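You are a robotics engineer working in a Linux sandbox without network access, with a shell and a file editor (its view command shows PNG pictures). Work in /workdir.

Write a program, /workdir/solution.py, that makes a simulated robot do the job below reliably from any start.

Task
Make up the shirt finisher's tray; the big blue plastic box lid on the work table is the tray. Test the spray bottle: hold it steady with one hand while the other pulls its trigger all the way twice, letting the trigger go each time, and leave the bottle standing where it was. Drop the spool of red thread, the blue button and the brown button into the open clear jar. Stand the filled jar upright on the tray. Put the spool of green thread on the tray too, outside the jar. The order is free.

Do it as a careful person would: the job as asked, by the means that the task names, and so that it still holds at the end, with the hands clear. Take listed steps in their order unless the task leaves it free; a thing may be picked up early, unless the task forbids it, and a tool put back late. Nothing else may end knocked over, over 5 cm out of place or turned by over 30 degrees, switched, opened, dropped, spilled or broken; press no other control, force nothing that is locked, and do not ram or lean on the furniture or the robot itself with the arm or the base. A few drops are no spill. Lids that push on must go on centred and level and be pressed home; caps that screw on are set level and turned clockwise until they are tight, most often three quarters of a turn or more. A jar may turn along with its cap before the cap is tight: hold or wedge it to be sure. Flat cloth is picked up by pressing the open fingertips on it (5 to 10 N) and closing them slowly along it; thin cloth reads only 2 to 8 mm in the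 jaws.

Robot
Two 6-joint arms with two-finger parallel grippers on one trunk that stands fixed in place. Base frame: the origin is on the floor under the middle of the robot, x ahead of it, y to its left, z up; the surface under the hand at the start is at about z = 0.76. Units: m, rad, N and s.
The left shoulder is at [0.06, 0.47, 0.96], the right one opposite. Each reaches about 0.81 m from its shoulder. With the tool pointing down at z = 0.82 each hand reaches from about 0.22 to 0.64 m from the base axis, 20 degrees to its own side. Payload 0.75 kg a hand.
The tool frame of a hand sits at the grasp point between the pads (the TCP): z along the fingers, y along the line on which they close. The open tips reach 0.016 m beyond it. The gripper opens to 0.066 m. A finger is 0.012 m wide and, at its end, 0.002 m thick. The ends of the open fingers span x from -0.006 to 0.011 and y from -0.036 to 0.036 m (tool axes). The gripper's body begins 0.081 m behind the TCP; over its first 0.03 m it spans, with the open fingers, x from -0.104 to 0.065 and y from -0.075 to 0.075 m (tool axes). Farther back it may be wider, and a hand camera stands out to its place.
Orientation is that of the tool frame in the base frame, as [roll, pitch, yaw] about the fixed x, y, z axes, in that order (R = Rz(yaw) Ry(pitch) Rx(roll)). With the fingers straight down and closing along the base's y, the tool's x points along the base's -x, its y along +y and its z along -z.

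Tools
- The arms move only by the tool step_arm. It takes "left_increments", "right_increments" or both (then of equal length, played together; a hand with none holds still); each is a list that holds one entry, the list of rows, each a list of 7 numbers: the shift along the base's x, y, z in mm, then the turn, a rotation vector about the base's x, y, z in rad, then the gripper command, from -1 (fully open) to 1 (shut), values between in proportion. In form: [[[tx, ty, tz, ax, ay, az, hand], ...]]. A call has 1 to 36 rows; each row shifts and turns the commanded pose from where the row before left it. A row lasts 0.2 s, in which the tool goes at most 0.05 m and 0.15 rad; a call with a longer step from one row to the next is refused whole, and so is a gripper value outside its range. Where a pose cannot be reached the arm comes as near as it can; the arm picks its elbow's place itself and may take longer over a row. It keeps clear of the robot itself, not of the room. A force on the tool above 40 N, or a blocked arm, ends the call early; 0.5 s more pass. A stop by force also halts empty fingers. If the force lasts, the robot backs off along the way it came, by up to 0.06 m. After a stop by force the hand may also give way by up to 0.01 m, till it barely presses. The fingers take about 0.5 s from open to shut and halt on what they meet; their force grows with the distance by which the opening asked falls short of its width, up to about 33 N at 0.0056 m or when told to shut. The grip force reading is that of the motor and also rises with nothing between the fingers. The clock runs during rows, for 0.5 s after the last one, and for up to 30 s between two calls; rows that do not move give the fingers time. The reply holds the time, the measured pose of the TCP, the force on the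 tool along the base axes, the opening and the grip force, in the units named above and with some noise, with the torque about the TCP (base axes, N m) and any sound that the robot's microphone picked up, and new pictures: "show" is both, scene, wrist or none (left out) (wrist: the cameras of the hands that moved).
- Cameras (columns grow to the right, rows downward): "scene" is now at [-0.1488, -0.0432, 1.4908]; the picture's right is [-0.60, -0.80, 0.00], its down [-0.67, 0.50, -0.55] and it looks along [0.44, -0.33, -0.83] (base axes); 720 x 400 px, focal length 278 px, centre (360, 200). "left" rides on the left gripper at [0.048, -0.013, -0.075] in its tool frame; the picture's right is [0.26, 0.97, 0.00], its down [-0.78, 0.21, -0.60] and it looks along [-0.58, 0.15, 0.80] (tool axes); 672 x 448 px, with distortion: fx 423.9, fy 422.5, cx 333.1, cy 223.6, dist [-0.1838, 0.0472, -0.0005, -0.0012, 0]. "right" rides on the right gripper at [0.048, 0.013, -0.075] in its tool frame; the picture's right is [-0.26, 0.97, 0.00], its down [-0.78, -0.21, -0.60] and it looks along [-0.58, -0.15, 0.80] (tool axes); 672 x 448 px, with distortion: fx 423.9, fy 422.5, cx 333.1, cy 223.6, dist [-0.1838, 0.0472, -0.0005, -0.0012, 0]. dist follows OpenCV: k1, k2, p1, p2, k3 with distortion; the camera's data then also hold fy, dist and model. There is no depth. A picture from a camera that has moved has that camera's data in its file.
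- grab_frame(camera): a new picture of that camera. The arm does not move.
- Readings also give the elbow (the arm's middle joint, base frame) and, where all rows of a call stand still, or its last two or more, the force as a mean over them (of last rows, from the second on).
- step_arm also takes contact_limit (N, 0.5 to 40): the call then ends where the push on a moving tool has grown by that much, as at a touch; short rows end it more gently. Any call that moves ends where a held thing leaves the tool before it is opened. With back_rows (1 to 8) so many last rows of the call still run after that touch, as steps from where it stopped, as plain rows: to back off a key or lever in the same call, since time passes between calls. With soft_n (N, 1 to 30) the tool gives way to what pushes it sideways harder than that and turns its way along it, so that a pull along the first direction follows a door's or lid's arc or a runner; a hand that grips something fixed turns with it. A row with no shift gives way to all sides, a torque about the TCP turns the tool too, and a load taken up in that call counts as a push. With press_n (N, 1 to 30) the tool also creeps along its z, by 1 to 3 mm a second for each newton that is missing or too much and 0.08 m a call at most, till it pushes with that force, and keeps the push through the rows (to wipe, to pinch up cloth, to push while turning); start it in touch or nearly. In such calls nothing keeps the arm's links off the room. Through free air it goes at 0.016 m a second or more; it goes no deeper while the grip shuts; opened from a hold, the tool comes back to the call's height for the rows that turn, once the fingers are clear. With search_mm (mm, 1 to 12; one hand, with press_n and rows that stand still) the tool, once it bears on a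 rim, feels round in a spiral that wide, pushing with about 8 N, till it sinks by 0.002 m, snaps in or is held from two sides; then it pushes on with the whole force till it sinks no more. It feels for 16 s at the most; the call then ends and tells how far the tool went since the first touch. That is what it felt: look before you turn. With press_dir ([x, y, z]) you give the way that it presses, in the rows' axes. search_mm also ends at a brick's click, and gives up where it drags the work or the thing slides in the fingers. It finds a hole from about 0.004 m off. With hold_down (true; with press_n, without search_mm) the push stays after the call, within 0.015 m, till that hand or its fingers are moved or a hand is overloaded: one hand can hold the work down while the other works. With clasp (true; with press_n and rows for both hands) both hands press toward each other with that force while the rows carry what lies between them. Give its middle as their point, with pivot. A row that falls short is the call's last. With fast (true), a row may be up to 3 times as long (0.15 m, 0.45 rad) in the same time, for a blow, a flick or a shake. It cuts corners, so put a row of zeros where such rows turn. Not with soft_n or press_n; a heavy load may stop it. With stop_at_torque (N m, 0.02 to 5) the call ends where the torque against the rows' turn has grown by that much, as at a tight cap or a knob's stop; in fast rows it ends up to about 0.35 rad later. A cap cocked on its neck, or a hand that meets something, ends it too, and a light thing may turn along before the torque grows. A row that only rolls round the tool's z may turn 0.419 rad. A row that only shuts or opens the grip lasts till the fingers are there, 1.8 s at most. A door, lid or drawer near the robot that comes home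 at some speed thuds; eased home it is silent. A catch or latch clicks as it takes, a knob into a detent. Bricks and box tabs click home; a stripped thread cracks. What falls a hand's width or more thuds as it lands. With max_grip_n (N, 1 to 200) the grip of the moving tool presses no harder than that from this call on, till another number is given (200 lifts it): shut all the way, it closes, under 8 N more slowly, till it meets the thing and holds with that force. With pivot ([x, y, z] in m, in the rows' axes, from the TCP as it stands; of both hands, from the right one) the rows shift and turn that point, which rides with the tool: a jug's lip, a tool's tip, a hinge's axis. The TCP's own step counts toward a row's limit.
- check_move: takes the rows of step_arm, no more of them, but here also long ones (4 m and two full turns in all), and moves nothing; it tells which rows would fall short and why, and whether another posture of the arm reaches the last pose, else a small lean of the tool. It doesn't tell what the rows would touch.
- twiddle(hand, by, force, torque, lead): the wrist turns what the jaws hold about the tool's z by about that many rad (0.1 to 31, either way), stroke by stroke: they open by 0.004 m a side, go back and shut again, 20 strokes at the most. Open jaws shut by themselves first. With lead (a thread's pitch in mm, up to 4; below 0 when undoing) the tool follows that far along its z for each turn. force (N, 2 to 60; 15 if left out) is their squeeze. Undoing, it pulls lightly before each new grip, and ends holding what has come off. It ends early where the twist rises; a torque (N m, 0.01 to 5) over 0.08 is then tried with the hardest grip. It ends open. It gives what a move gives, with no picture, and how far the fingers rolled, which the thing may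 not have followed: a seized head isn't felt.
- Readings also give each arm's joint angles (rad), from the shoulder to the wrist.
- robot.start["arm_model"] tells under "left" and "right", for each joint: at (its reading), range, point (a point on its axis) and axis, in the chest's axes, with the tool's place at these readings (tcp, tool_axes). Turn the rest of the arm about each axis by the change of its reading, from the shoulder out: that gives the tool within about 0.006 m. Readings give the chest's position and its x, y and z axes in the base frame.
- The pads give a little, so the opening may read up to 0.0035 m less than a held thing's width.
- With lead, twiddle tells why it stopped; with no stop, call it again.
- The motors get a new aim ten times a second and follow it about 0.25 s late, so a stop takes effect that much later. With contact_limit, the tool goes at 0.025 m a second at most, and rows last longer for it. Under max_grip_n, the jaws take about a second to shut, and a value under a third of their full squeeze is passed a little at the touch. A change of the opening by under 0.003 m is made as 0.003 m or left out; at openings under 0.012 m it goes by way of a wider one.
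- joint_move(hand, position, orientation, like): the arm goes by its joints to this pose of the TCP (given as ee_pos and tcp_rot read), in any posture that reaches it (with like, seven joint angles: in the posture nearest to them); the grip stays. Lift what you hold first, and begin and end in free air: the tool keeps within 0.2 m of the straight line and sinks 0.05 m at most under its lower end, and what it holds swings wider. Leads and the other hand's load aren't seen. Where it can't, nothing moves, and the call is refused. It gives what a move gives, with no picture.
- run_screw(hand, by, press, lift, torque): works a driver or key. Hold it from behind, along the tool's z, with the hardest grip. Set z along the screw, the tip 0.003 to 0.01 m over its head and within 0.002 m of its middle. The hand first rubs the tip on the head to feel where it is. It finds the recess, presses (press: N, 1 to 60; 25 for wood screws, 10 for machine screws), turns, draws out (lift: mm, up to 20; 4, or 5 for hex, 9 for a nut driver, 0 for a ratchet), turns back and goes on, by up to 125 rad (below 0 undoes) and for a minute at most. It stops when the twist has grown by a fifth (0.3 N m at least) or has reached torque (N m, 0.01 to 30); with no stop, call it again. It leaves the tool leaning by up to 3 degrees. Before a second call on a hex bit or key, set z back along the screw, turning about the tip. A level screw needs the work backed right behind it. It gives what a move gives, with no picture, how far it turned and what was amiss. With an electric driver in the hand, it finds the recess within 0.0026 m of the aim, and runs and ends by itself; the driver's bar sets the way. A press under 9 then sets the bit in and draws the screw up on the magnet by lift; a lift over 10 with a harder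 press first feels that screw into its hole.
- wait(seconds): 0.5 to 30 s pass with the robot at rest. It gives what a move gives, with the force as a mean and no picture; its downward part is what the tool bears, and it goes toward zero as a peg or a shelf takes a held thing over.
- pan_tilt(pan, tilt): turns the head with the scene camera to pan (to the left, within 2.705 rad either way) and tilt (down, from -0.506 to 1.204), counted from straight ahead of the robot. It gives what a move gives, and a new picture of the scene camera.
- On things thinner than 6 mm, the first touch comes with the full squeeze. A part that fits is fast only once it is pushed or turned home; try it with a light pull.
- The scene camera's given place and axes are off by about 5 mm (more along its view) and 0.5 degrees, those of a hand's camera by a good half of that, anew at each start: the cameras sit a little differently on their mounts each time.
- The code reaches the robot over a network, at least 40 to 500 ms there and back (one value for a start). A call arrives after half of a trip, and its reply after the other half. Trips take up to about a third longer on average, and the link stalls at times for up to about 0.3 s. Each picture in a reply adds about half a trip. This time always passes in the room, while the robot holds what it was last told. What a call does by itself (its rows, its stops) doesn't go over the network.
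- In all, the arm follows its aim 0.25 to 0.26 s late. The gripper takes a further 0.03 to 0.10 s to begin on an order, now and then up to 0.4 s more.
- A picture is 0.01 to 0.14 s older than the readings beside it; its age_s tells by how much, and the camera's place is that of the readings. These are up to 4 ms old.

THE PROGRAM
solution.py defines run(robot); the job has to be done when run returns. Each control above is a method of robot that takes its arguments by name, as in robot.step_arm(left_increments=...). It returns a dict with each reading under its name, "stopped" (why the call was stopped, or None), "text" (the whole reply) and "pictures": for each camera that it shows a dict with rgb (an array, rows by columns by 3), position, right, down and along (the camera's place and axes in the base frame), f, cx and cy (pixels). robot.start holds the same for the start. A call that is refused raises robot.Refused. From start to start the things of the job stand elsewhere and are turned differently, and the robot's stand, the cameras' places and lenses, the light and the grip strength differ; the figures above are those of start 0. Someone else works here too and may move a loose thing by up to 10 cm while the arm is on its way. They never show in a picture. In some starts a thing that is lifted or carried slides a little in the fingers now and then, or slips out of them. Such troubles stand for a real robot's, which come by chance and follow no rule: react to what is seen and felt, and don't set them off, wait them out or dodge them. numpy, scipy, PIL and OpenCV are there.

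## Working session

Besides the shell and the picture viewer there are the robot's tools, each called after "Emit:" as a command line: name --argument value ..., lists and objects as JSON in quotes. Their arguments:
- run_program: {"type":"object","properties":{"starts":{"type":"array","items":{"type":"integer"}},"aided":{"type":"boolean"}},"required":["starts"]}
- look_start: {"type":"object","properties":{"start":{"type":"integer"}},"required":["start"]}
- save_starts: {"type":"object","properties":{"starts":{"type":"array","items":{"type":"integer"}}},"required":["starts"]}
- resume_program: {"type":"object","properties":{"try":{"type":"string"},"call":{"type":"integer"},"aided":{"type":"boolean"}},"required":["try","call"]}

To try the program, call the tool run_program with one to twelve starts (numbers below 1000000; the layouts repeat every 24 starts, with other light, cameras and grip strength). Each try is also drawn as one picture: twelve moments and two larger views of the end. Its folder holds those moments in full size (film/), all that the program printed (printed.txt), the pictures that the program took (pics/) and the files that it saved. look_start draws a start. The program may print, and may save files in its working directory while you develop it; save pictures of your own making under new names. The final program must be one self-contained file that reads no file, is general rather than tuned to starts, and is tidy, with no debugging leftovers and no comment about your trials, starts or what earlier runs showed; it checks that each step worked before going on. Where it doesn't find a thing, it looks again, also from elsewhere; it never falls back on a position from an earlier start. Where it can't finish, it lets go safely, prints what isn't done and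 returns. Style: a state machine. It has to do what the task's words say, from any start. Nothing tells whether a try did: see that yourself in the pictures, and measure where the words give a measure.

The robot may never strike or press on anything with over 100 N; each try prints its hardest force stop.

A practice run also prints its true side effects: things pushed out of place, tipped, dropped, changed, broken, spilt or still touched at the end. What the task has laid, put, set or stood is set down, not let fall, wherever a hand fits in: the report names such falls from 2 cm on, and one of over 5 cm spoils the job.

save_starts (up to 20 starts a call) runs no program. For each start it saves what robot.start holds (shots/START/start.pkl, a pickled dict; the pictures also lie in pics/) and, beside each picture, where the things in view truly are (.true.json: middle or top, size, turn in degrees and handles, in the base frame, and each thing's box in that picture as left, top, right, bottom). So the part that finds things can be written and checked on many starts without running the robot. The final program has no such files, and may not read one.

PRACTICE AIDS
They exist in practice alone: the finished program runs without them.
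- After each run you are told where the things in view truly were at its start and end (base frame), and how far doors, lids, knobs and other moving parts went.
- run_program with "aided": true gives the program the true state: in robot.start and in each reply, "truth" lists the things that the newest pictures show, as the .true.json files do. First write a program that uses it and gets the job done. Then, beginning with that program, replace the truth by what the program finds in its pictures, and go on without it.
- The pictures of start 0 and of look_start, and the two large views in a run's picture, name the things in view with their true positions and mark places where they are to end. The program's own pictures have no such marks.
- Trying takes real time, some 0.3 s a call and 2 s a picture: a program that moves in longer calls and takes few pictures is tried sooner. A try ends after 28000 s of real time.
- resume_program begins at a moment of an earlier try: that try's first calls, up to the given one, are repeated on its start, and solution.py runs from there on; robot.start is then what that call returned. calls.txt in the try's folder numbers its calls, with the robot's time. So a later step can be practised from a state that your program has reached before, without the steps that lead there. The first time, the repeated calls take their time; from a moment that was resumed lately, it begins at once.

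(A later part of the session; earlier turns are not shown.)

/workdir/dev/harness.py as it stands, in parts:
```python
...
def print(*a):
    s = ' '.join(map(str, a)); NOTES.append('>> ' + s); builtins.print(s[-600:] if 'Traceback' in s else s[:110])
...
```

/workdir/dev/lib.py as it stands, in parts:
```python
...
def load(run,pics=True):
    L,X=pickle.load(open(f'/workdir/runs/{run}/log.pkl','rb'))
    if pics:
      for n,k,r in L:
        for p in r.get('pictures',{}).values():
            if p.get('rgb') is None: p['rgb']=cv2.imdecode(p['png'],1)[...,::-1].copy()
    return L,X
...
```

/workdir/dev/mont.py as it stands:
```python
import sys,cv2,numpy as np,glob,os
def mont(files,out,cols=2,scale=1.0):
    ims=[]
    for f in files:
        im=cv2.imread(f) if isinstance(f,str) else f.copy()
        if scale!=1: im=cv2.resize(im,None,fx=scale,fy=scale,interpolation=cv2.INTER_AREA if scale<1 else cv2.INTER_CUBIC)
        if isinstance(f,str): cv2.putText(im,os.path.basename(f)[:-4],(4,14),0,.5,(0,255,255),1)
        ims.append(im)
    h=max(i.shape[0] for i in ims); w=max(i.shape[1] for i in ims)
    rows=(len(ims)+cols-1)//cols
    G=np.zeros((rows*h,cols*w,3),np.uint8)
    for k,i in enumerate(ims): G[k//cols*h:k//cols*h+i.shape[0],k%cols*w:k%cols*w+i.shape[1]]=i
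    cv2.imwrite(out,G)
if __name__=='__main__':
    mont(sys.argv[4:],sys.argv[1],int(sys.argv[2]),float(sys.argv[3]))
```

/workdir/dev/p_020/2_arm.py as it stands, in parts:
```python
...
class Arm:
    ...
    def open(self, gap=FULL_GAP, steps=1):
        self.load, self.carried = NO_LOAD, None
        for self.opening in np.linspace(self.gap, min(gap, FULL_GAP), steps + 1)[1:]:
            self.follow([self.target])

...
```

Emit:
run_program --starts '[73,74,75,76,78,79]' --aided true

```text
start 73: the program ran to its end; ended at 689 s after 327 calls; force stops 0; side effects: none; picture: runs/022_start73/film.png
truly, at the start (base frame, m): spray bottle middle [0.41, -0.06, 0.86], turned -180.0 degrees; spray trigger middle [0.375, -0.079, 0.967], turned to -0.0 degrees (shut 0.0, open 20.0); thread spool middle [0.331, -0.127, 0.781], turned -160.0 degrees; pin jar middle [0.391, -0.243, 0.826], turned 29.0 degrees; button middle [0.406, -0.345, 0.762], turned 116.0 degrees; box lid middle [0.6, -0.14, 0.772], turned -90.0 degrees; thread spool middle [0.245, -0.118, 0.781], turned -66.0 degrees; spray head middle [0.398, -0.064, 0.892], turned 180.0 degrees; iron heat dial middle [0.307, 0.507, 0.853], turned to 0.0 degrees (shut 0.0, open 270.0); iron middle [0.3, 0.505, 0.867], turned -166.0 degrees; folded white shirt middle [0.417, 0.29, 0.795], its own corners (two of the hem, then the upper outer ends) [[0.584, 0.317, 0.792], [0.581, 0.262, 0.793], [0.52, 0.307, 0.791], [0.516, 0.264, 0.796]], the middle of its top edge [0.606, 0.287, 0.789], 26% lying open; hang tag middle [0.516, 0.304, 0.803], its own corners [[0.55, 0.269, 0.8], [0.528, 0.351, 0.8], [0.483, 0.339, 0.803], [0.505, 0.257, 0.803]], 100% lying open; stiff black shirt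 middle [0.458, 0.31, 0.779], turned -87.0 degrees; stiff black shirt middle [0.445, 0.278, 0.766], turned -89.0 degrees; tag string middle [0.541, 0.247, 0.802]
truly, at the end (base frame, m): spray bottle middle [0.412, -0.055, 0.86], turned -178.0 degrees; spray trigger middle [0.377, -0.074, 0.967], turned to -0.0 degrees (shut 0.0, open 20.0); thread spool middle [0.531, -0.162, 0.797], turned -38.0 degrees; pin jar middle [0.538, -0.168, 0.845], turned -91.0 degrees; button middle [0.536, -0.171, 0.785], turned -132.0 degrees; button middle [0.561, -0.155, 0.794], turned -48.0 degrees; box lid middle [0.6, -0.14, 0.772], turned -90.0 degrees; thread spool middle [0.576, -0.276, 0.801], turned -141.0 degrees; iron heat dial middle [0.307, 0.507, 0.853], turned to 0.0 degrees (shut 0.0, open 270.0); iron middle [0.3, 0.505, 0.867], turned -166.0 degrees; folded white shirt middle [0.417, 0.29, 0.795], its own corners (two of the hem, then the upper outer ends) [[0.584, 0.317, 0.792], [0.581, 0.262, 0.793], [0.52, 0.307, 0.791], [0.516, 0.264, 0.796]], the middle of its top edge [0.606, 0.287, 0.789], 26% lying open; stiff black shirt middle [0.458, 0.31, 0.779], turned -87.0 degrees; hang tag middle [0.516, 0.304, 0.803], its own corners [[0.55, 0.269, 0.8], [0.528, 0.351, 0.8], [0.483, 0.339, 0.803], [0.505, 0.257, 0.803]], 100% lying open; stiff black shirt middle [0.445, 0.278, 0.766], turned -89.0 degrees
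truly, parts that move: spray trigger turns from 0 (shut) to 20 (open) degrees: -0 at the start, -0 to 20 on the way, -0 at the end; iron heat dial turns from 0 (shut) to 270 (open) degrees: 0 at the start, 0 to 0 on the way, 0 at the end
The job is done.
cpu 47

start 74: the program ran to its end; ended at 666 s after 328 calls; force stops 0; side effects: none; picture: runs/022_start74/film.png
truly, at the start (base frame, m): spray bottle middle [0.41, -0.06, 0.86], turned -180.0 degrees; spray trigger middle [0.375, -0.079, 0.967], turned to -0.0 degrees (shut 0.0, open 20.0); thread spool middle [0.322, -0.096, 0.781], turned 85.0 degrees; pin jar middle [0.377, -0.197, 0.826], turned -59.0 degrees; button middle [0.331, -0.316, 0.762], turned -34.0 degrees; button middle [0.284, -0.324, 0.762], turned -12.0 degrees; box lid middle [0.6, -0.14, 0.772], turned -90.0 degrees; thread spool middle [0.289, -0.041, 0.781], turned 84.0 degrees; iron heat dial middle [0.307, 0.507, 0.853], turned to 0.0 degrees (shut 0.0, open 270.0); iron middle [0.3, 0.505, 0.867], turned -166.0 degrees; folded white shirt middle [0.417, 0.29, 0.795], its own corners (two of the hem, then the upper outer ends) [[0.584, 0.317, 0.792], [0.581, 0.262, 0.793], [0.52, 0.307, 0.791], [0.516, 0.264, 0.796]], the middle of its top edge [0.606, 0.287, 0.789], 26% lying open; spray head middle [0.398, -0.064, 0.892], turned 180.0 degrees; hang tag middle [0.516, 0.304, 0.803], its own corners [[0.55, 0.269, 0.8], [0.528, 0.351, 0.8], [0.483, 0.339, 0.803], [0.505, 0.257, 0.803]], 100% lying open; stiff black shirt middle [0.458, 0.31, 0.779], turned -87.0 degrees
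truly, at the end (base frame, m): spray bottle middle [0.417, -0.058, 0.86], turned -177.0 degrees; spray trigger middle [0.383, -0.079, 0.967], turned to -0.0 degrees (shut 0.0, open 20.0); thread spool middle [0.549, -0.048, 0.807], turned -160.0 degrees; pin jar middle [0.549, -0.054, 0.845], turned -164.0 degrees; button middle [0.549, -0.056, 0.785], turned -128.0 degrees; button middle [0.549, -0.075, 0.787], turned -104.0 degrees; box lid middle [0.6, -0.14, 0.772], turned -90.0 degrees; thread spool middle [0.529, -0.226, 0.801], turned 84.0 degrees; iron heat dial middle [0.307, 0.507, 0.853], turned to 0.0 degrees (shut 0.0, open 270.0); iron middle [0.3, 0.505, 0.867], turned -166.0 degrees; folded white shirt middle [0.417, 0.29, 0.795], its own corners (two of the hem, then the upper outer ends) [[0.584, 0.317, 0.792], [0.581, 0.262, 0.793], [0.52, 0.307, 0.791], [0.516, 0.264, 0.796]], the middle of its top edge [0.606, 0.287, 0.789], 26% lying open; stiff black shirt middle [0.458, 0.31, 0.779], turned -87.0 degrees; hang tag middle [0.516, 0.304, 0.803], its own corners [[0.55, 0.269, 0.8], [0.528, 0.351, 0.8], [0.483, 0.339, 0.803], [0.505, 0.257, 0.803]], 100% lying open; stiff black shirt middle [0.445, 0.278, 0.766], turned -89.0 degrees
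truly, parts that move: spray trigger turns from 0 (shut) to 20 (open) degrees: -0 at the start, -0 to 20 on the way, -0 at the end; iron heat dial turns from 0 (shut) to 270 (open) degrees: 0 at the start, 0 to 0 on the way, 0 at the end
The job is done.
cpu 47

start 75: the program ran to its end; ended at 808 s after 351 calls; force stops 0; side effects: none; picture: runs/022_start75/film.png
truly, at the start (base frame, m): spray bottle middle [0.41, -0.06, 0.86], turned 180.0 degrees; spray trigger middle [0.375, -0.079, 0.967], turned to -0.0 degrees (shut 0.0, open 20.0); thread spool middle [0.322, -0.216, 0.781], turned -41.0 degrees; pin jar middle [0.399, -0.273, 0.826], turned -70.0 degrees; button middle [0.293, -0.135, 0.762], turned -34.0 degrees; button middle [0.429, -0.354, 0.762], turned -2.0 degrees; box lid middle [0.6, -0.14, 0.772], turned -90.0 degrees; thread spool middle [0.297, -0.025, 0.781], turned 51.0 degrees; iron heat dial middle [0.307, 0.507, 0.853], turned to 0.0 degrees (shut 0.0, open 270.0); iron middle [0.3, 0.505, 0.867], turned -166.0 degrees; folded white shirt middle [0.417, 0.289, 0.795], its own corners (two of the hem, then the upper outer ends) [[0.585, 0.317, 0.792], [0.581, 0.262, 0.793], [0.52, 0.307, 0.791], [0.516, 0.264, 0.796]], the middle of its top edge [0.607, 0.287, 0.789], 26% lying open; stiff black shirt middle [0.458, 0.31, 0.779], turned -87.0 degrees; hang tag middle [0.516, 0.304, 0.803], its own corners [[0.55, 0.269, 0.8], [0.528, 0.351, 0.8], [0.483, 0.339, 0.803], [0.505, 0.257, 0.803]], 100% lying open; spray head middle [0.398, -0.064, 0.892], turned 180.0 degrees; cloth offcut middle [0.249, 0.147, 0.761], its own corners [[0.234, 0.176, 0.76], [0.227, 0.093, 0.76], [0.269, 0.107, 0.761], [0.264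, 0.207, 0.761]], 100% lying open
truly, at the end (base frame, m): spray bottle middle [0.417, -0.058, 0.86], turned -176.0 degrees; spray trigger middle [0.383, -0.079, 0.967], turned to -0.0 degrees (shut 0.0, open 20.0); thread spool middle [0.546, -0.11, 0.808], turned 171.0 degrees; pin jar middle [0.539, -0.109, 0.845], turned 171.0 degrees; button middle [0.52, -0.106, 0.789], turned -101.0 degrees; box lid middle [0.6, -0.14, 0.772], turned -90.0 degrees; thread spool middle [0.525, -0.225, 0.801], turned 111.0 degrees; iron heat dial middle [0.307, 0.507, 0.853], turned to 0.0 degrees (shut 0.0, open 270.0); iron middle [0.3, 0.505, 0.867], turned -166.0 degrees; folded white shirt middle [0.417, 0.289, 0.795], its own corners (two of the hem, then the upper outer ends) [[0.585, 0.317, 0.792], [0.581, 0.262, 0.793], [0.52, 0.307, 0.791], [0.516, 0.264, 0.796]], the middle of its top edge [0.607, 0.287, 0.789], 26% lying open; stiff black shirt middle [0.458, 0.31, 0.779], turned -87.0 degrees; hang tag middle [0.516, 0.304, 0.803], its own corners [[0.55, 0.269, 0.8], [0.528, 0.351, 0.8], [0.483, 0.339, 0.803], [0.505, 0.257, 0.803]], 100% lying open
truly, parts that move: spray trigger turns from 0 (shut) to 20 (open) degrees: -0 at the start, -0 to 20 on the way, -0 at the end; iron heat dial turns from 0 (shut) to 270 (open) degrees: 0 at the start, 0 to 0 on the way, 0 at the end
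blue button: it is no longer where it was
The job is done.
cpu 48

start 76: the program ran to its end; ended at 716 s after 329 calls; force stops 0; side effects: none; picture: runs/022_start76/film.png
truly, at the start (base frame, m): spray bottle middle [0.41, -0.06, 0.86], turned -180.0 degrees; spray trigger middle [0.375, -0.079, 0.967], turned to -0.0 degrees (shut 0.0, open 20.0); thread spool middle [0.32, -0.089, 0.781], turned -151.0 degrees; pin jar middle [0.411, -0.178, 0.826], turned -141.0 degrees; button middle [0.281, -0.22, 0.762], turned -70.0 degrees; button middle [0.355, -0.301, 0.762], turned -34.0 degrees; box lid middle [0.617, -0.213, 0.772], turned -89.0 degrees; thread spool middle [0.257, -0.11, 0.781], turned 122.0 degrees; iron heat dial middle [0.307, 0.507, 0.853], turned to 0.0 degrees (shut 0.0, open 270.0); iron middle [0.3, 0.505, 0.867], turned -166.0 degrees; spray head middle [0.398, -0.064, 0.892], turned 180.0 degrees; folded white shirt middle [0.417, 0.29, 0.795], its own corners (two of the hem, then the upper outer ends) [[0.584, 0.317, 0.792], [0.581, 0.262, 0.793], [0.52, 0.307, 0.791], [0.516, 0.264, 0.796]], the middle of its top edge [0.606, 0.287, 0.789], 26% lying open; hang tag middle [0.516, 0.304, 0.803], its own corners [[0.55, 0.269, 0.8], [0.528, 0.351, 0.8], [0.483, 0.339, 0.803], [0.505, 0.257, 0.803]], 100% lying open; stiff black shirt middle [0.458, 0.31, 0.779], turned -87.0 degrees; tag string middle [0.541, 0.247, 0.802]
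truly, at the end (base frame, m): spray bottle middle [0.417, -0.063, 0.86], turned -171.0 degrees; spray trigger middle [0.385, -0.087, 0.967], turned to -0.0 degrees (shut 0.0, open 20.0); thread spool middle [0.549, -0.129, 0.8], turned -72.0 degrees; pin jar middle [0.554, -0.125, 0.845], turned 126.0 degrees; box lid middle [0.617, -0.213, 0.772], turned -89.0 degrees; thread spool middle [0.543, -0.242, 0.801], turned -179.0 degrees; iron heat dial middle [0.307, 0.507, 0.853], turned to 0.0 degrees (shut 0.0, open 270.0); iron middle [0.3, 0.505, 0.867], turned -166.0 degrees; folded white shirt middle [0.417, 0.29, 0.795], its own corners (two of the hem, then the upper outer ends) [[0.584, 0.317, 0.792], [0.581, 0.262, 0.793], [0.52, 0.307, 0.791], [0.516, 0.264, 0.796]], the middle of its top edge [0.606, 0.287, 0.789], 26% lying open; stiff black shirt middle [0.458, 0.31, 0.779], turned -87.0 degrees; hang tag middle [0.516, 0.304, 0.803], its own corners [[0.55, 0.269, 0.8], [0.528, 0.351, 0.8], [0.483, 0.339, 0.803], [0.505, 0.257, 0.803]], 100% lying open
truly, parts that move: spray trigger turns from 0 (shut) to 20 (open) degrees: -0 at the start, -0 to 20 on the way, -0 at the end; iron heat dial turns from 0 (shut) to 270 (open) degrees: 0 at the start, 0 to 0 on the way, 0 at the end
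red spool: it is no longer where it was
The job is done.
cpu 43

start 78: the program ran to its end; ended at 766 s after 333 calls; force stops 0; side effects: none; picture: runs/022_start78/film.png
truly, at the start (base frame, m): spray bottle middle [0.41, -0.06, 0.86], turned 180.0 degrees; spray trigger middle [0.375, -0.079, 0.967], turned to -0.0 degrees (shut 0.0, open 20.0); thread spool middle [0.256, -0.132, 0.781], turned -83.0 degrees; pin jar middle [0.378, -0.162, 0.826], turned 2.0 degrees; button middle [0.266, -0.163, 0.762], turned -6.0 degrees; button middle [0.342, -0.227, 0.762], turned 71.0 degrees; box lid middle [0.609, -0.152, 0.772], turned -94.0 degrees; thread spool middle [0.247, -0.05, 0.781], turned -31.0 degrees; iron heat dial middle [0.307, 0.507, 0.853], turned to 0.0 degrees (shut 0.0, open 270.0); iron middle [0.3, 0.505, 0.867], turned -166.0 degrees; spray head middle [0.398, -0.064, 0.892], turned 180.0 degrees; folded white shirt middle [0.417, 0.289, 0.795], its own corners (two of the hem, then the upper outer ends) [[0.585, 0.317, 0.792], [0.581, 0.262, 0.793], [0.52, 0.307, 0.791], [0.516, 0.264, 0.796]], the middle of its top edge [0.607, 0.287, 0.789], 26% lying open; hang tag middle [0.516, 0.304, 0.803], its own corners [[0.55, 0.269, 0.8], [0.528, 0.351, 0.8], [0.483, 0.339, 0.803], [0.505, 0.257, 0.803]], 100% lying open; stiff black shirt middle [0.458, 0.31, 0.779], turned -87.0 degrees; stiff black shirt middle [0.445, 0.278, 0.766], turned -89.0 degrees
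truly, at the end (base frame, m): spray bottle middle [0.413, -0.062, 0.86], turned -174.0 degrees; spray trigger middle [0.38, -0.085, 0.967], turned to -0.0 degrees (shut 0.0, open 20.0); thread spool middle [0.555, -0.062, 0.809], turned 132.0 degrees; pin jar middle [0.556, -0.065, 0.845], turned -24.0 degrees; button middle [0.549, -0.057, 0.785], turned -136.0 degrees; button middle [0.562, -0.078, 0.785], turned -44.0 degrees; box lid middle [0.609, -0.152, 0.772], turned -94.0 degrees; thread spool middle [0.531, -0.234, 0.801], turned -16.0 degrees; iron heat dial middle [0.307, 0.507, 0.853], turned to 0.0 degrees (shut 0.0, open 270.0); iron middle [0.3, 0.505, 0.867], turned -166.0 degrees; folded white shirt middle [0.417, 0.289, 0.795], its own corners (two of the hem, then the upper outer ends) [[0.585, 0.317, 0.792], [0.581, 0.262, 0.793], [0.52, 0.307, 0.791], [0.516, 0.264, 0.796]], the middle of its top edge [0.607, 0.287, 0.789], 26% lying open; stiff black shirt middle [0.458, 0.31, 0.779], turned -87.0 degrees; hang tag middle [0.516, 0.304, 0.803], its own corners [[0.55, 0.269, 0.8], [0.528, 0.351, 0.8], [0.483, 0.339, 0.803], [0.505, 0.257, 0.803]], 100% lying open
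truly, parts that move: spray trigger turns from 0 (shut) to 20 (open) degrees: -0 at the start, -0 to 20 on the way, -0 at the end; iron heat dial turns from 0 (shut) to 270 (open) degrees: 0 at the start, 0 to 0 on the way, 0 at the end
The job is done.
cpu 47

start 79: the program ran to its end; ended at 752 s after 329 calls; force stops 0; side effects: none; picture: runs/022_start79/film.png
truly, at the start (base frame, m): spray bottle middle [0.41, -0.06, 0.86], turned 180.0 degrees; spray trigger middle [0.375, -0.079, 0.967], turned to -0.0 degrees (shut 0.0, open 20.0); thread spool middle [0.313, -0.146, 0.781], turned -45.0 degrees; pin jar middle [0.389, -0.176, 0.826], turned -6.0 degrees; button middle [0.28, -0.1, 0.762], turned 8.0 degrees; button middle [0.254, -0.264, 0.762], turned 127.0 degrees; box lid middle [0.6, -0.14, 0.772], turned -90.0 degrees; thread spool middle [0.256, -0.022, 0.781], turned 15.0 degrees; iron heat dial middle [0.307, 0.507, 0.853], turned to 0.0 degrees (shut 0.0, open 270.0); iron middle [0.3, 0.505, 0.867], turned -166.0 degrees; spray head middle [0.398, -0.064, 0.892], turned 180.0 degrees; folded white shirt middle [0.417, 0.289, 0.795], its own corners (two of the hem, then the upper outer ends) [[0.585, 0.317, 0.792], [0.581, 0.262, 0.793], [0.52, 0.307, 0.791], [0.516, 0.264, 0.796]], the middle of its top edge [0.607, 0.287, 0.789], 26% lying open; stiff black shirt middle [0.458, 0.31, 0.779], turned -87.0 degrees; hang tag middle [0.516, 0.304, 0.803], its own corners [[0.55, 0.269, 0.8], [0.528, 0.351, 0.8], [0.483, 0.339, 0.803], [0.505, 0.257, 0.803]], 100% lying open
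truly, at the end (base frame, m): spray bottle middle [0.413, -0.058, 0.86], turned -174.0 degrees; spray trigger middle [0.38, -0.081, 0.967], turned to -0.0 degrees (shut 0.0, open 20.0); thread spool middle [0.536, -0.12, 0.812], turned 62.0 degrees; pin jar middle [0.534, -0.116, 0.845], turned -112.0 degrees; button middle [0.533, -0.117, 0.785], turned 82.0 degrees; box lid middle [0.6, -0.14, 0.772], turned -90.0 degrees; thread spool middle [0.526, -0.228, 0.801], turned -46.0 degrees; iron heat dial middle [0.307, 0.507, 0.853], turned to 0.0 degrees (shut 0.0, open 270.0); iron middle [0.3, 0.505, 0.867], turned -166.0 degrees; folded white shirt middle [0.417, 0.289, 0.795], its own corners (two of the hem, then the upper outer ends) [[0.585, 0.317, 0.792], [0.581, 0.262, 0.793], [0.52, 0.307, 0.791], [0.516, 0.264, 0.796]], the middle of its top edge [0.607, 0.287, 0.789], 26% lying open; stiff black shirt middle [0.458, 0.31, 0.779], turned -87.0 degrees; hang tag middle [0.516, 0.304, 0.803], its own corners [[0.55, 0.269, 0.8], [0.528, 0.351, 0.8], [0.483, 0.339, 0.803], [0.505, 0.257, 0.803]], 100% lying open; stiff black shirt middle [0.445, 0.278, 0.766], turned -89.0 degrees
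truly, parts that move: spray trigger turns from 0 (shut) to 20 (open) degrees: -0 at the start, -0 to 20 on the way, -0 at the end; iron heat dial turns from 0 (shut) to 270 (open) degrees: 0 at the start, 0 to 0 on the way, 0 at the end
The job is done.
cpu 48
```

```bash
cd /workdir/dev; python3 pulls.py 022; cat pulls.py; df -h /workdir | tail -1
```

```text
022_start73 |left -120 85 [gap 50.3 dx -1.2 G29.1 true 20.0 y-179.0 t0 seen 21.8] [gap 50.2 dx 1. G30.3 true 20.0 y-179.0 t0 seen 21.6]
022_start74 |left -120 85 [gap 49.7 dx -2.2 G27.5 true 20.0 y-179.0 t0 seen 22.1] [gap 49.3 dx -0.8 G32.9 true 20.0 y-177.0 t1 seen 22.1]
022_start75 |left -120 85 [gap 49.9 dx -2. G32.5 true 20.0 y-178.0 t1 seen 22.0] [gap 49.4 dx -1.5 G32.2 true 20.0 y-177.0 t2 seen 21.9]
022_start76 |left -120 75 [gap 50.3 dx -1.6 G32.2 true 20.0 y-179.0 t0 seen 21.8] [gap 49.5 dx -1. G32.7 true 20.0 y-177.0 t1 seen 21.1]
022_start78 |left -120 85 [gap 50.4 dx -1.6 G27.9 true 20.0 y-179.0 t0 seen 22.1] [gap 49.7 dx -2. G28.5 true 20.0 y-175.0 t1 seen 21.8]
022_start79 |left -120 85 [gap 49.9 dx -1.1 G32.6 true 20.0 y-178.0 t0 seen 22.1] [gap 49.3 dx -0.1 G32.8 true 20.0 y-176.0 t1 seen 22.1]
import sys,re,glob
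for f in sorted(glob.glob('/workdir/runs/%s*/notes.txt'%sys.argv[1])):
    out=[]
    for l in open(f):
        if 'hold bottle' in l and 'None' not in l: out.append('|'+' '.join(l.split()[3:6]))
        m=re.search(r'open 30.0 gap (\S+) err \[(.*?)\].* G (\S*) \| ang (\S+) b (.*\]|None) (\S+) (\S+)',l)
        if m: out.append(f'[gap {m[1]} dx {m[2].split()[0]} G{m[3]} true {m[4]} y{m[6]} t{m[7]}')
        if ' pulled ' in l: out.append('seen '+l.split()[2]+']')
        if l.startswith('>> spray'): out.append('<'+l[15:50].strip()+'>')
    print(f.split('/')[-2],' '.join(out))
/dev/vda        252G  3.1G   79G   4% /
```

View /workdir/runs/022_start76/film.png

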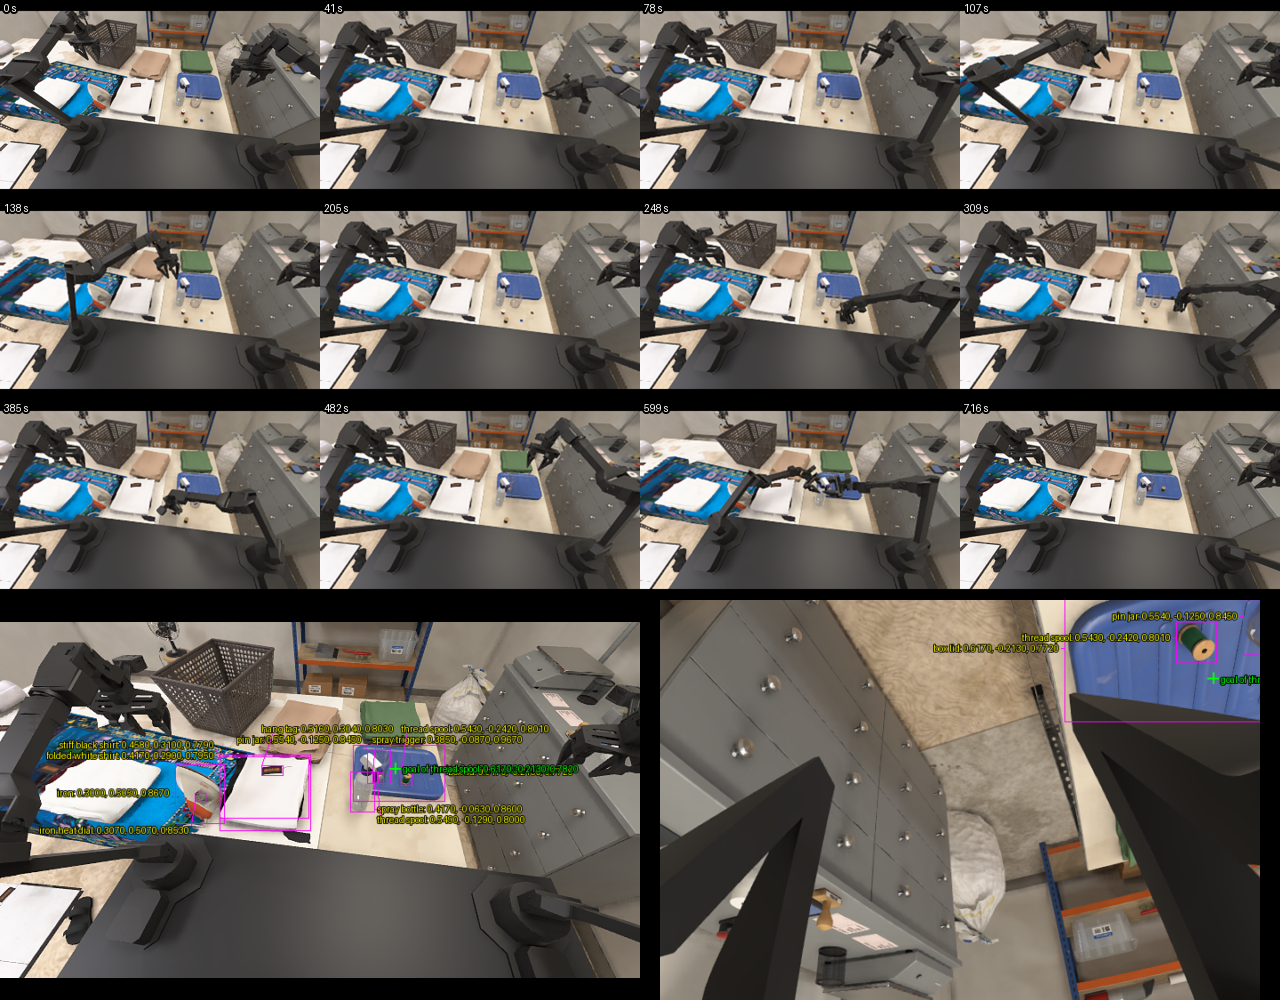

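```bash
cd /workdir/dev; cat > lastb.py <<'E'
import pickle,sys,glob,numpy as np
for f in sorted(glob.glob('/workdir/runs/%s*/log.pkl'%sys.argv[1])):
    log,_=pickle.load(open(f,'rb')); best=None
    for i,(n,k,r) in enumerate(log):
        T=r.get('truth') or []
        b=[t['centre'] for t in T if t['name']=='button']; j=[t['centre'] for t in T if t['name']=='pin jar']
        if len(b)==2 and j: best=i,[round(1000*np.linalg.norm((np.array(x)-j[0])[:2])) for x in b],[x[2] for x in b],j[0]
    print(f.split('/')[-2],len(log),best)
E
python3 lastb.py 022; ls ../runs/022_start76; ls ../runs/022_start76/pics | wc -l; ls ../runs/022_start76/pics | tail -5
```

```text
022_start73 328 (327, [4, 26], [0.785, 0.794], [0.538, -0.168, 0.845])
022_start74 329 (328, [2, 21], [0.785, 0.787], [0.549, -0.054, 0.845])
022_start75 352 (256, [15, 19], [0.785, 0.789], [0.539, -0.109, 0.845])
022_start76 330 (329, [3, 20], [0.785, 0.788], [0.554, -0.125, 0.845])
022_start78 334 (333, [11, 14], [0.785, 0.785], [0.556, -0.065, 0.845])
022_start79 330 (329, [1, 9], [0.785, 0.789], [0.534, -0.116, 0.845])
calls.txt
film
film.png
log.pkl
notes.txt
pics
printed.txt
solution.py
136
320_right.png
338_right.json
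338_right.png
368_left.json
368_left.png
```

```bash
cd /workdir/dev; cat lib.py | head -40; cat dry_top.py; grep -n ">>\|seek" ../runs/015_start19/notes.txt | head -30
```

```text
import pickle,sys,glob,json,os,time
for _f in sorted(glob.glob('/workdir/dev/p/*.py')): exec(compile(open(_f).read(),_f,'exec'))
np.set_printoptions(precision=4, suppress=True, linewidth=170)
from mont import mont
exec(open('/workdir/dev/trace.py').read())
def load(run,pics=True):
    L,X=pickle.load(open(f'/workdir/runs/{run}/log.pkl','rb'))
    if pics:
      for n,k,r in L:
        for p in r.get('pictures',{}).values():
            if p.get('rgb') is None: p['rgb']=cv2.imdecode(p['png'],1)[...,::-1].copy()
    return L,X
class Stub:
    Refused=Exception
    def __init__(s,L): s.start=L[0][2]
def replay(run,upto=None):
    L,X=load(run); P=Planner(Stub(L)); V=[]
    for i,(n,k,r) in enumerate(L[:upto]):
        if 'left_ee_pos' in r:
            for a in P.arms: a.read(r)
        if n=='grab_frame' and k['camera']!='scene':
            a=P.arms[k['camera']=='left']; v=View(r['pictures'][k['camera']],a,True); v.i=i; V.append(v)
    return P,V,L,X
def truth(s):
    T={}
    for c in ['scene','right','left']:
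        for t in json.load(open(f'/workdir/shots/{s%24}/pics/000_{c}.true.json'))['things']: T[(t['name'],tuple(t['centre']))]=t
    return list(T.values())
def shade(v):
    im=v.rgb[...,::-1].copy(); c,_=cv2.findContours(v.free,cv2.RETR_LIST,cv2.CHAIN_APPROX_SIMPLE); cv2.drawContours(im,c,-1,(0,255,0),1); return im
def true_things(s):
    T={}
    for t in truth(s):
        p=np.r_[t['centre'][:2],TABLE]
        if t['name']=='spray bottle': T['bottle']=Thing('bottle',p,np.arctan2(-.469,-.883))
        if t['name']=='pin jar': T['jar']=Thing('jar',p)
        if t['name']=='box lid': T['tray']=Thing('tray',p,np.radians(t['yaw']+90))
        if t['name'] in('button','thread spool'): T.setdefault(t['name'],[]).append(p)
    return T
def true_views(run):
# toppled jar at random places, kinematically
import sys
args=sys.argv[1:]; sys.argv=['x','-']
from dry import *
import dry
def case(s,seed):
    rng=np.random.default_rng([s,seed]); D,_=things(s); tr=D['tray'].place
    for n in FILLING: D.pop(n)
    while True:
        kind=rng.choice(['rim out','rim in','any'],p=[.45,.25,.3])
        if kind=='any': p=D['jar'].place+rng.uniform(0,1)*(tr-[.06,0,0]-D['jar'].place); yaw=rng.uniform(-np.pi,np.pi)
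        else: p=np.r_[tr[0]-.14,tr[1]+rng.uniform(-.14,.06),TABLE]; yaw=np.pi*(kind=='rim out')+rng.normal()*.5
        t=Thing('jar',p+rng.uniform(.09,.12)*heading(yaw),yaw+rng.normal()*.2,True)
        pts=t.place+np.linspace(-.066,.04,6)[:,None]*heading(t.yaw); oh=np.array([tray_overhang(D['tray'],x) for x in pts])
        if (oh<-.025).all(): t.place[2]+=TRAY_FLOOR
        elif not (oh>.03).all(): continue
        c=np.vstack([c for c,_ in t.parts()])
        if c[:,0].min()>.22 and distances(pts+.035*UP,D['bottle'].blocks()+D['green spool'].blocks()).min()>.036 and distances(c,D['bottle'].blocks()).min()>0 and t.place[1]>tr[1]-.24: break
    D['jar']=t; return D,f'{kind} {t.place.round(2)} {np.degrees(t.yaw):.0f}'
_init=Job.__init__
def init(s,r): _init(s,r); s.in_jar=set(FILLING); s.pulls=2
Job.__init__=init
dry_things=things
for seed in map(int,args):
    for s in range(24):
        dry.things=lambda s_,rng=None:case(s,seed)
        go(s)
1:46 seek tray [ 609.  -336.7  760. ] 0  e1.92 c0.56 s7.3
2:46 seek bottle [ 417.4 -257.1  760. ] 208  e1.45 c0.46 s9.0
3:46 seek jar [ 401.2 -462.5  760. ] 0  e1.24 c0.00 s10.3
4:46 seek red spool [ 312.3 -407.5  760. ] 0  e1.71 c0.37 s11.2
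5:46 seek green spool [ 326.9 -311.1  760. ] 0  e1.70 c0.56 s13.2
6:46 seek blue button [ 317.5 -521.5  760. ] 0  e2.39 c0.64 s10.9
7:46 seek brown button [ 321.8 -466.4  760. ] 0  e2.17 c0.42 s10.0
23:79 seek blue button None
24:81 seek blue button [ 392.9 -460.6  760. ] 0  e1.50 c0.48 s1.0
37:>> brown button: the right arm stopped in row 14 (right hand): the held thing left the tool; the commanded pose is now the measured one
43:115 seek brown button None
44:117 seek brown button None
45:119 seek brown button None
46:121 seek brown button None
47:137 seek brown button [562.9 127.2 760. ] 0  e1.07 c0.67 s1.4
60:166 seek red spool None
61:168 seek red spool None
62:170 seek red spool None
63:172 seek red spool None
64:174 seek red spool None
65:174 seek red spool None
71:178 seek brown button None
73:181 seek brown button None
75:183 seek brown button None
77:185 seek brown button None
78:201 seek brown button None
91:242 seek brown button None
104:283 seek brown button None
130:323 seek brown button None
154:>> spray test: the fingers did not bear on the trigger as they should (opening 0.035 m)
```

```bash
cd /workdir/dev; cat > q1.py <<'E'
from lib import *
L,X=load('015_start19',False)
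last=None
for i,(n,k,r) in enumerate(L):
    T=r.get('truth') or []
    b=sorted(tuple(t['centre']) for t in T if t['name']=='button')
    if 90<i<125 : print(i,n,r.get('t'),r.get('right_ee_pos'),b, (r.get('stopped') or '')[:60])
S=set()
for i,(n,k,r) in enumerate(L[110:]):
    for t in r.get('truth') or []:
        if t['name']=='button': S.add(tuple(np.round(t['centre'],2)))
print(S)
E
python3 q1.py; cat ../runs/015_start19/printed.txt | head -20
```

```text
91 step_arm 254.9 [0.2929, -0.4999, 0.8376] [(0.313, -0.468, 0.762), (0.385, -0.462, 0.766)] 
92 step_arm 257.4 [0.304, -0.4822, 0.8056] [(0.313, -0.468, 0.762), (0.385, -0.462, 0.766)] 
93 step_arm 258.4 [0.3026, -0.481, 0.8052] [(0.313, -0.468, 0.762), (0.385, -0.462, 0.766)] 
94 grab_frame None None [(0.313, -0.468, 0.762), (0.385, -0.462, 0.766)] 
95 step_arm 259.5 [0.303, -0.4805, 0.802] [(0.313, -0.468, 0.762), (0.385, -0.462, 0.766)] 
96 step_arm 261.4 [0.3095, -0.4679, 0.7823] [(0.313, -0.468, 0.762), (0.385, -0.462, 0.766)] 
97 step_arm 263.6 [0.3097, -0.468, 0.7779] [(0.313, -0.468, 0.762), (0.385, -0.462, 0.766)] 
98 step_arm 265.8 [0.3097, -0.468, 0.7779] [(0.313, -0.468, 0.762), (0.385, -0.462, 0.766)] 
99 step_arm 269.7 [0.3113, -0.4685, 0.7779] [(0.314, -0.468, 0.762), (0.385, -0.462, 0.766)] 
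100 step_arm 272.1 [0.3077, -0.4682, 0.8228] [(0.312, -0.467, 0.808), (0.385, -0.462, 0.766)] 
101 joint_move 272.9 [0.3097, -0.4691, 0.824] [(0.314, -0.468, 0.809), (0.385, -0.462, 0.766)] 
102 step_arm 274.6 [0.3027, -0.4507, 0.8472] [(0.307, -0.448, 0.833), (0.385, -0.462, 0.766)] 
103 step_arm 277.6 [0.3025, -0.3914, 0.8995] [(0.301, -0.384, 0.885), (0.385, -0.462, 0.766)] 
104 step_arm 281.4 [0.3895, -0.4638, 0.9526] [(0.384, -0.462, 0.766), (0.4, -0.454, 0.768)] stopped in row 14 (right hand): the held thing left the tool
105 step_arm 282.7 [0.3899, -0.4638, 0.9535] [(0.384, -0.462, 0.766), (0.4, -0.454, 0.768)] 
106 step_arm 284.5 [0.3899, -0.4638, 0.9535] [(0.384, -0.462, 0.766), (0.4, -0.454, 0.768)] 
107 step_arm 285.5 [0.3899, -0.4638, 0.9535] [(0.384, -0.462, 0.766), (0.4, -0.454, 0.768)] 
108 step_arm 288.1 [0.3931, -0.4647, 1.0284] [(0.384, -0.462, 0.766), (0.4, -0.454, 0.768)] 
109 step_arm 288.9 [0.3932, -0.4647, 1.0285] [(0.384, -0.462, 0.766), (0.4, -0.454, 0.768)] 
110 step_arm 291.2 [0.3932, -0.4651, 1.0287] [(0.384, -0.462, 0.766), (0.4, -0.454, 0.768)] 
111 joint_move 292.0 [0.3928, -0.4652, 1.0286] [(0.384, -0.462, 0.766), (0.4, -0.454, 0.768)] 
112 step_arm 297.0 [0.3389, -0.4188, 1.1149] [(0.384, -0.462, 0.766), (0.4, -0.454, 0.768)] 
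113 grab_frame None None [(0.384, -0.462, 0.766), (0.4, -0.454, 0.768)] 
114 step_arm 300.2 [0.3817, -0.4535, 0.9864] [(0.384, -0.462, 0.766), (0.4, -0.454, 0.768)] 
115 grab_frame None None [(0.384, -0.462, 0.766), (0.4, -0.454, 0.768)] 
116 step_arm 303.0 [0.4278, -0.5227, 1.106] [(0.384, -0.462, 0.766), (0.4, -0.454, 0.768)] 
117 grab_frame None None [(0.384, -0.462, 0.766), (0.4, -0.454, 0.768)] 
118 step_arm 305.8 [0.4921, -0.4577, 1.0379] [(0.384, -0.462, 0.766), (0.4, -0.454, 0.768)] 
119 grab_frame None None [(0.384, -0.462, 0.766), (0.4, -0.454, 0.768)] 
120 step_arm 308.3 [0.4719, -0.3242, 1.0601] [(0.384, -0.462, 0.766), (0.4, -0.454, 0.768)] 
121 grab_frame None None [(0.384, -0.462, 0.766), (0.4, -0.454, 0.768)] 
122 step_arm 313.2 [0.3168, -0.2413, 1.0399] [(0.384, -0.462, 0.766), (0.4, -0.454, 0.768)] 
123 grab_frame None None [(0.384, -0.462, 0.766), (0.4, -0.454, 0.768)] 
124 step_arm 321.1 [0.3371, -0.1815, 1.0204] [(0.384, -0.462, 0.766), (0.4, -0.454, 0.768)] 
{(np.float64(0.38), np.float64(-0.45), np.float64(0.77)), (np.float64(0.4), np.float64(-0.45), np.float64(0.77)), (np.float64(0.38), np.float64(-0.45), np.float64(0.81)), (np.float64(0.52), np.float64(-0.32), np.float64(0.82)), (np.float64(0.52), np.float64(-0.3), np.float64(0.82)), (np.float64(0.53), np.float64(-0.32), np.float64(0.8)), (np.float64(0.53), np.float64(-0.32), np.float64(0.78)), (np.float64(0.52), np.float64(-0.3), np.float64(0.8)), (np.float64(0.52), np.float64(-0.3), np.float64(0.78)), (np.float64(0.38), np.float64(-0.46), np.float64(0.77)), (np.float64(0.37), np.float64(-0.47), np.float64(0.81)), (np.float64(0.38), np.float64(-0.47), np.float64(0.77))}
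brown button: the right arm stopped in row 14 (right hand): the held thing left the tool; the commanded pose i
spray test: the fingers did not bear on the trigger as they should (opening 0.035 m)
spray test: the trigger is not where it should be
looking: the right arm did not get where it was sent
looking: no way found to do: brown button
looking: no way found to do: brown button
looking: no way found to do: brown button
Not done: brown button, bottle
cpu 79
```

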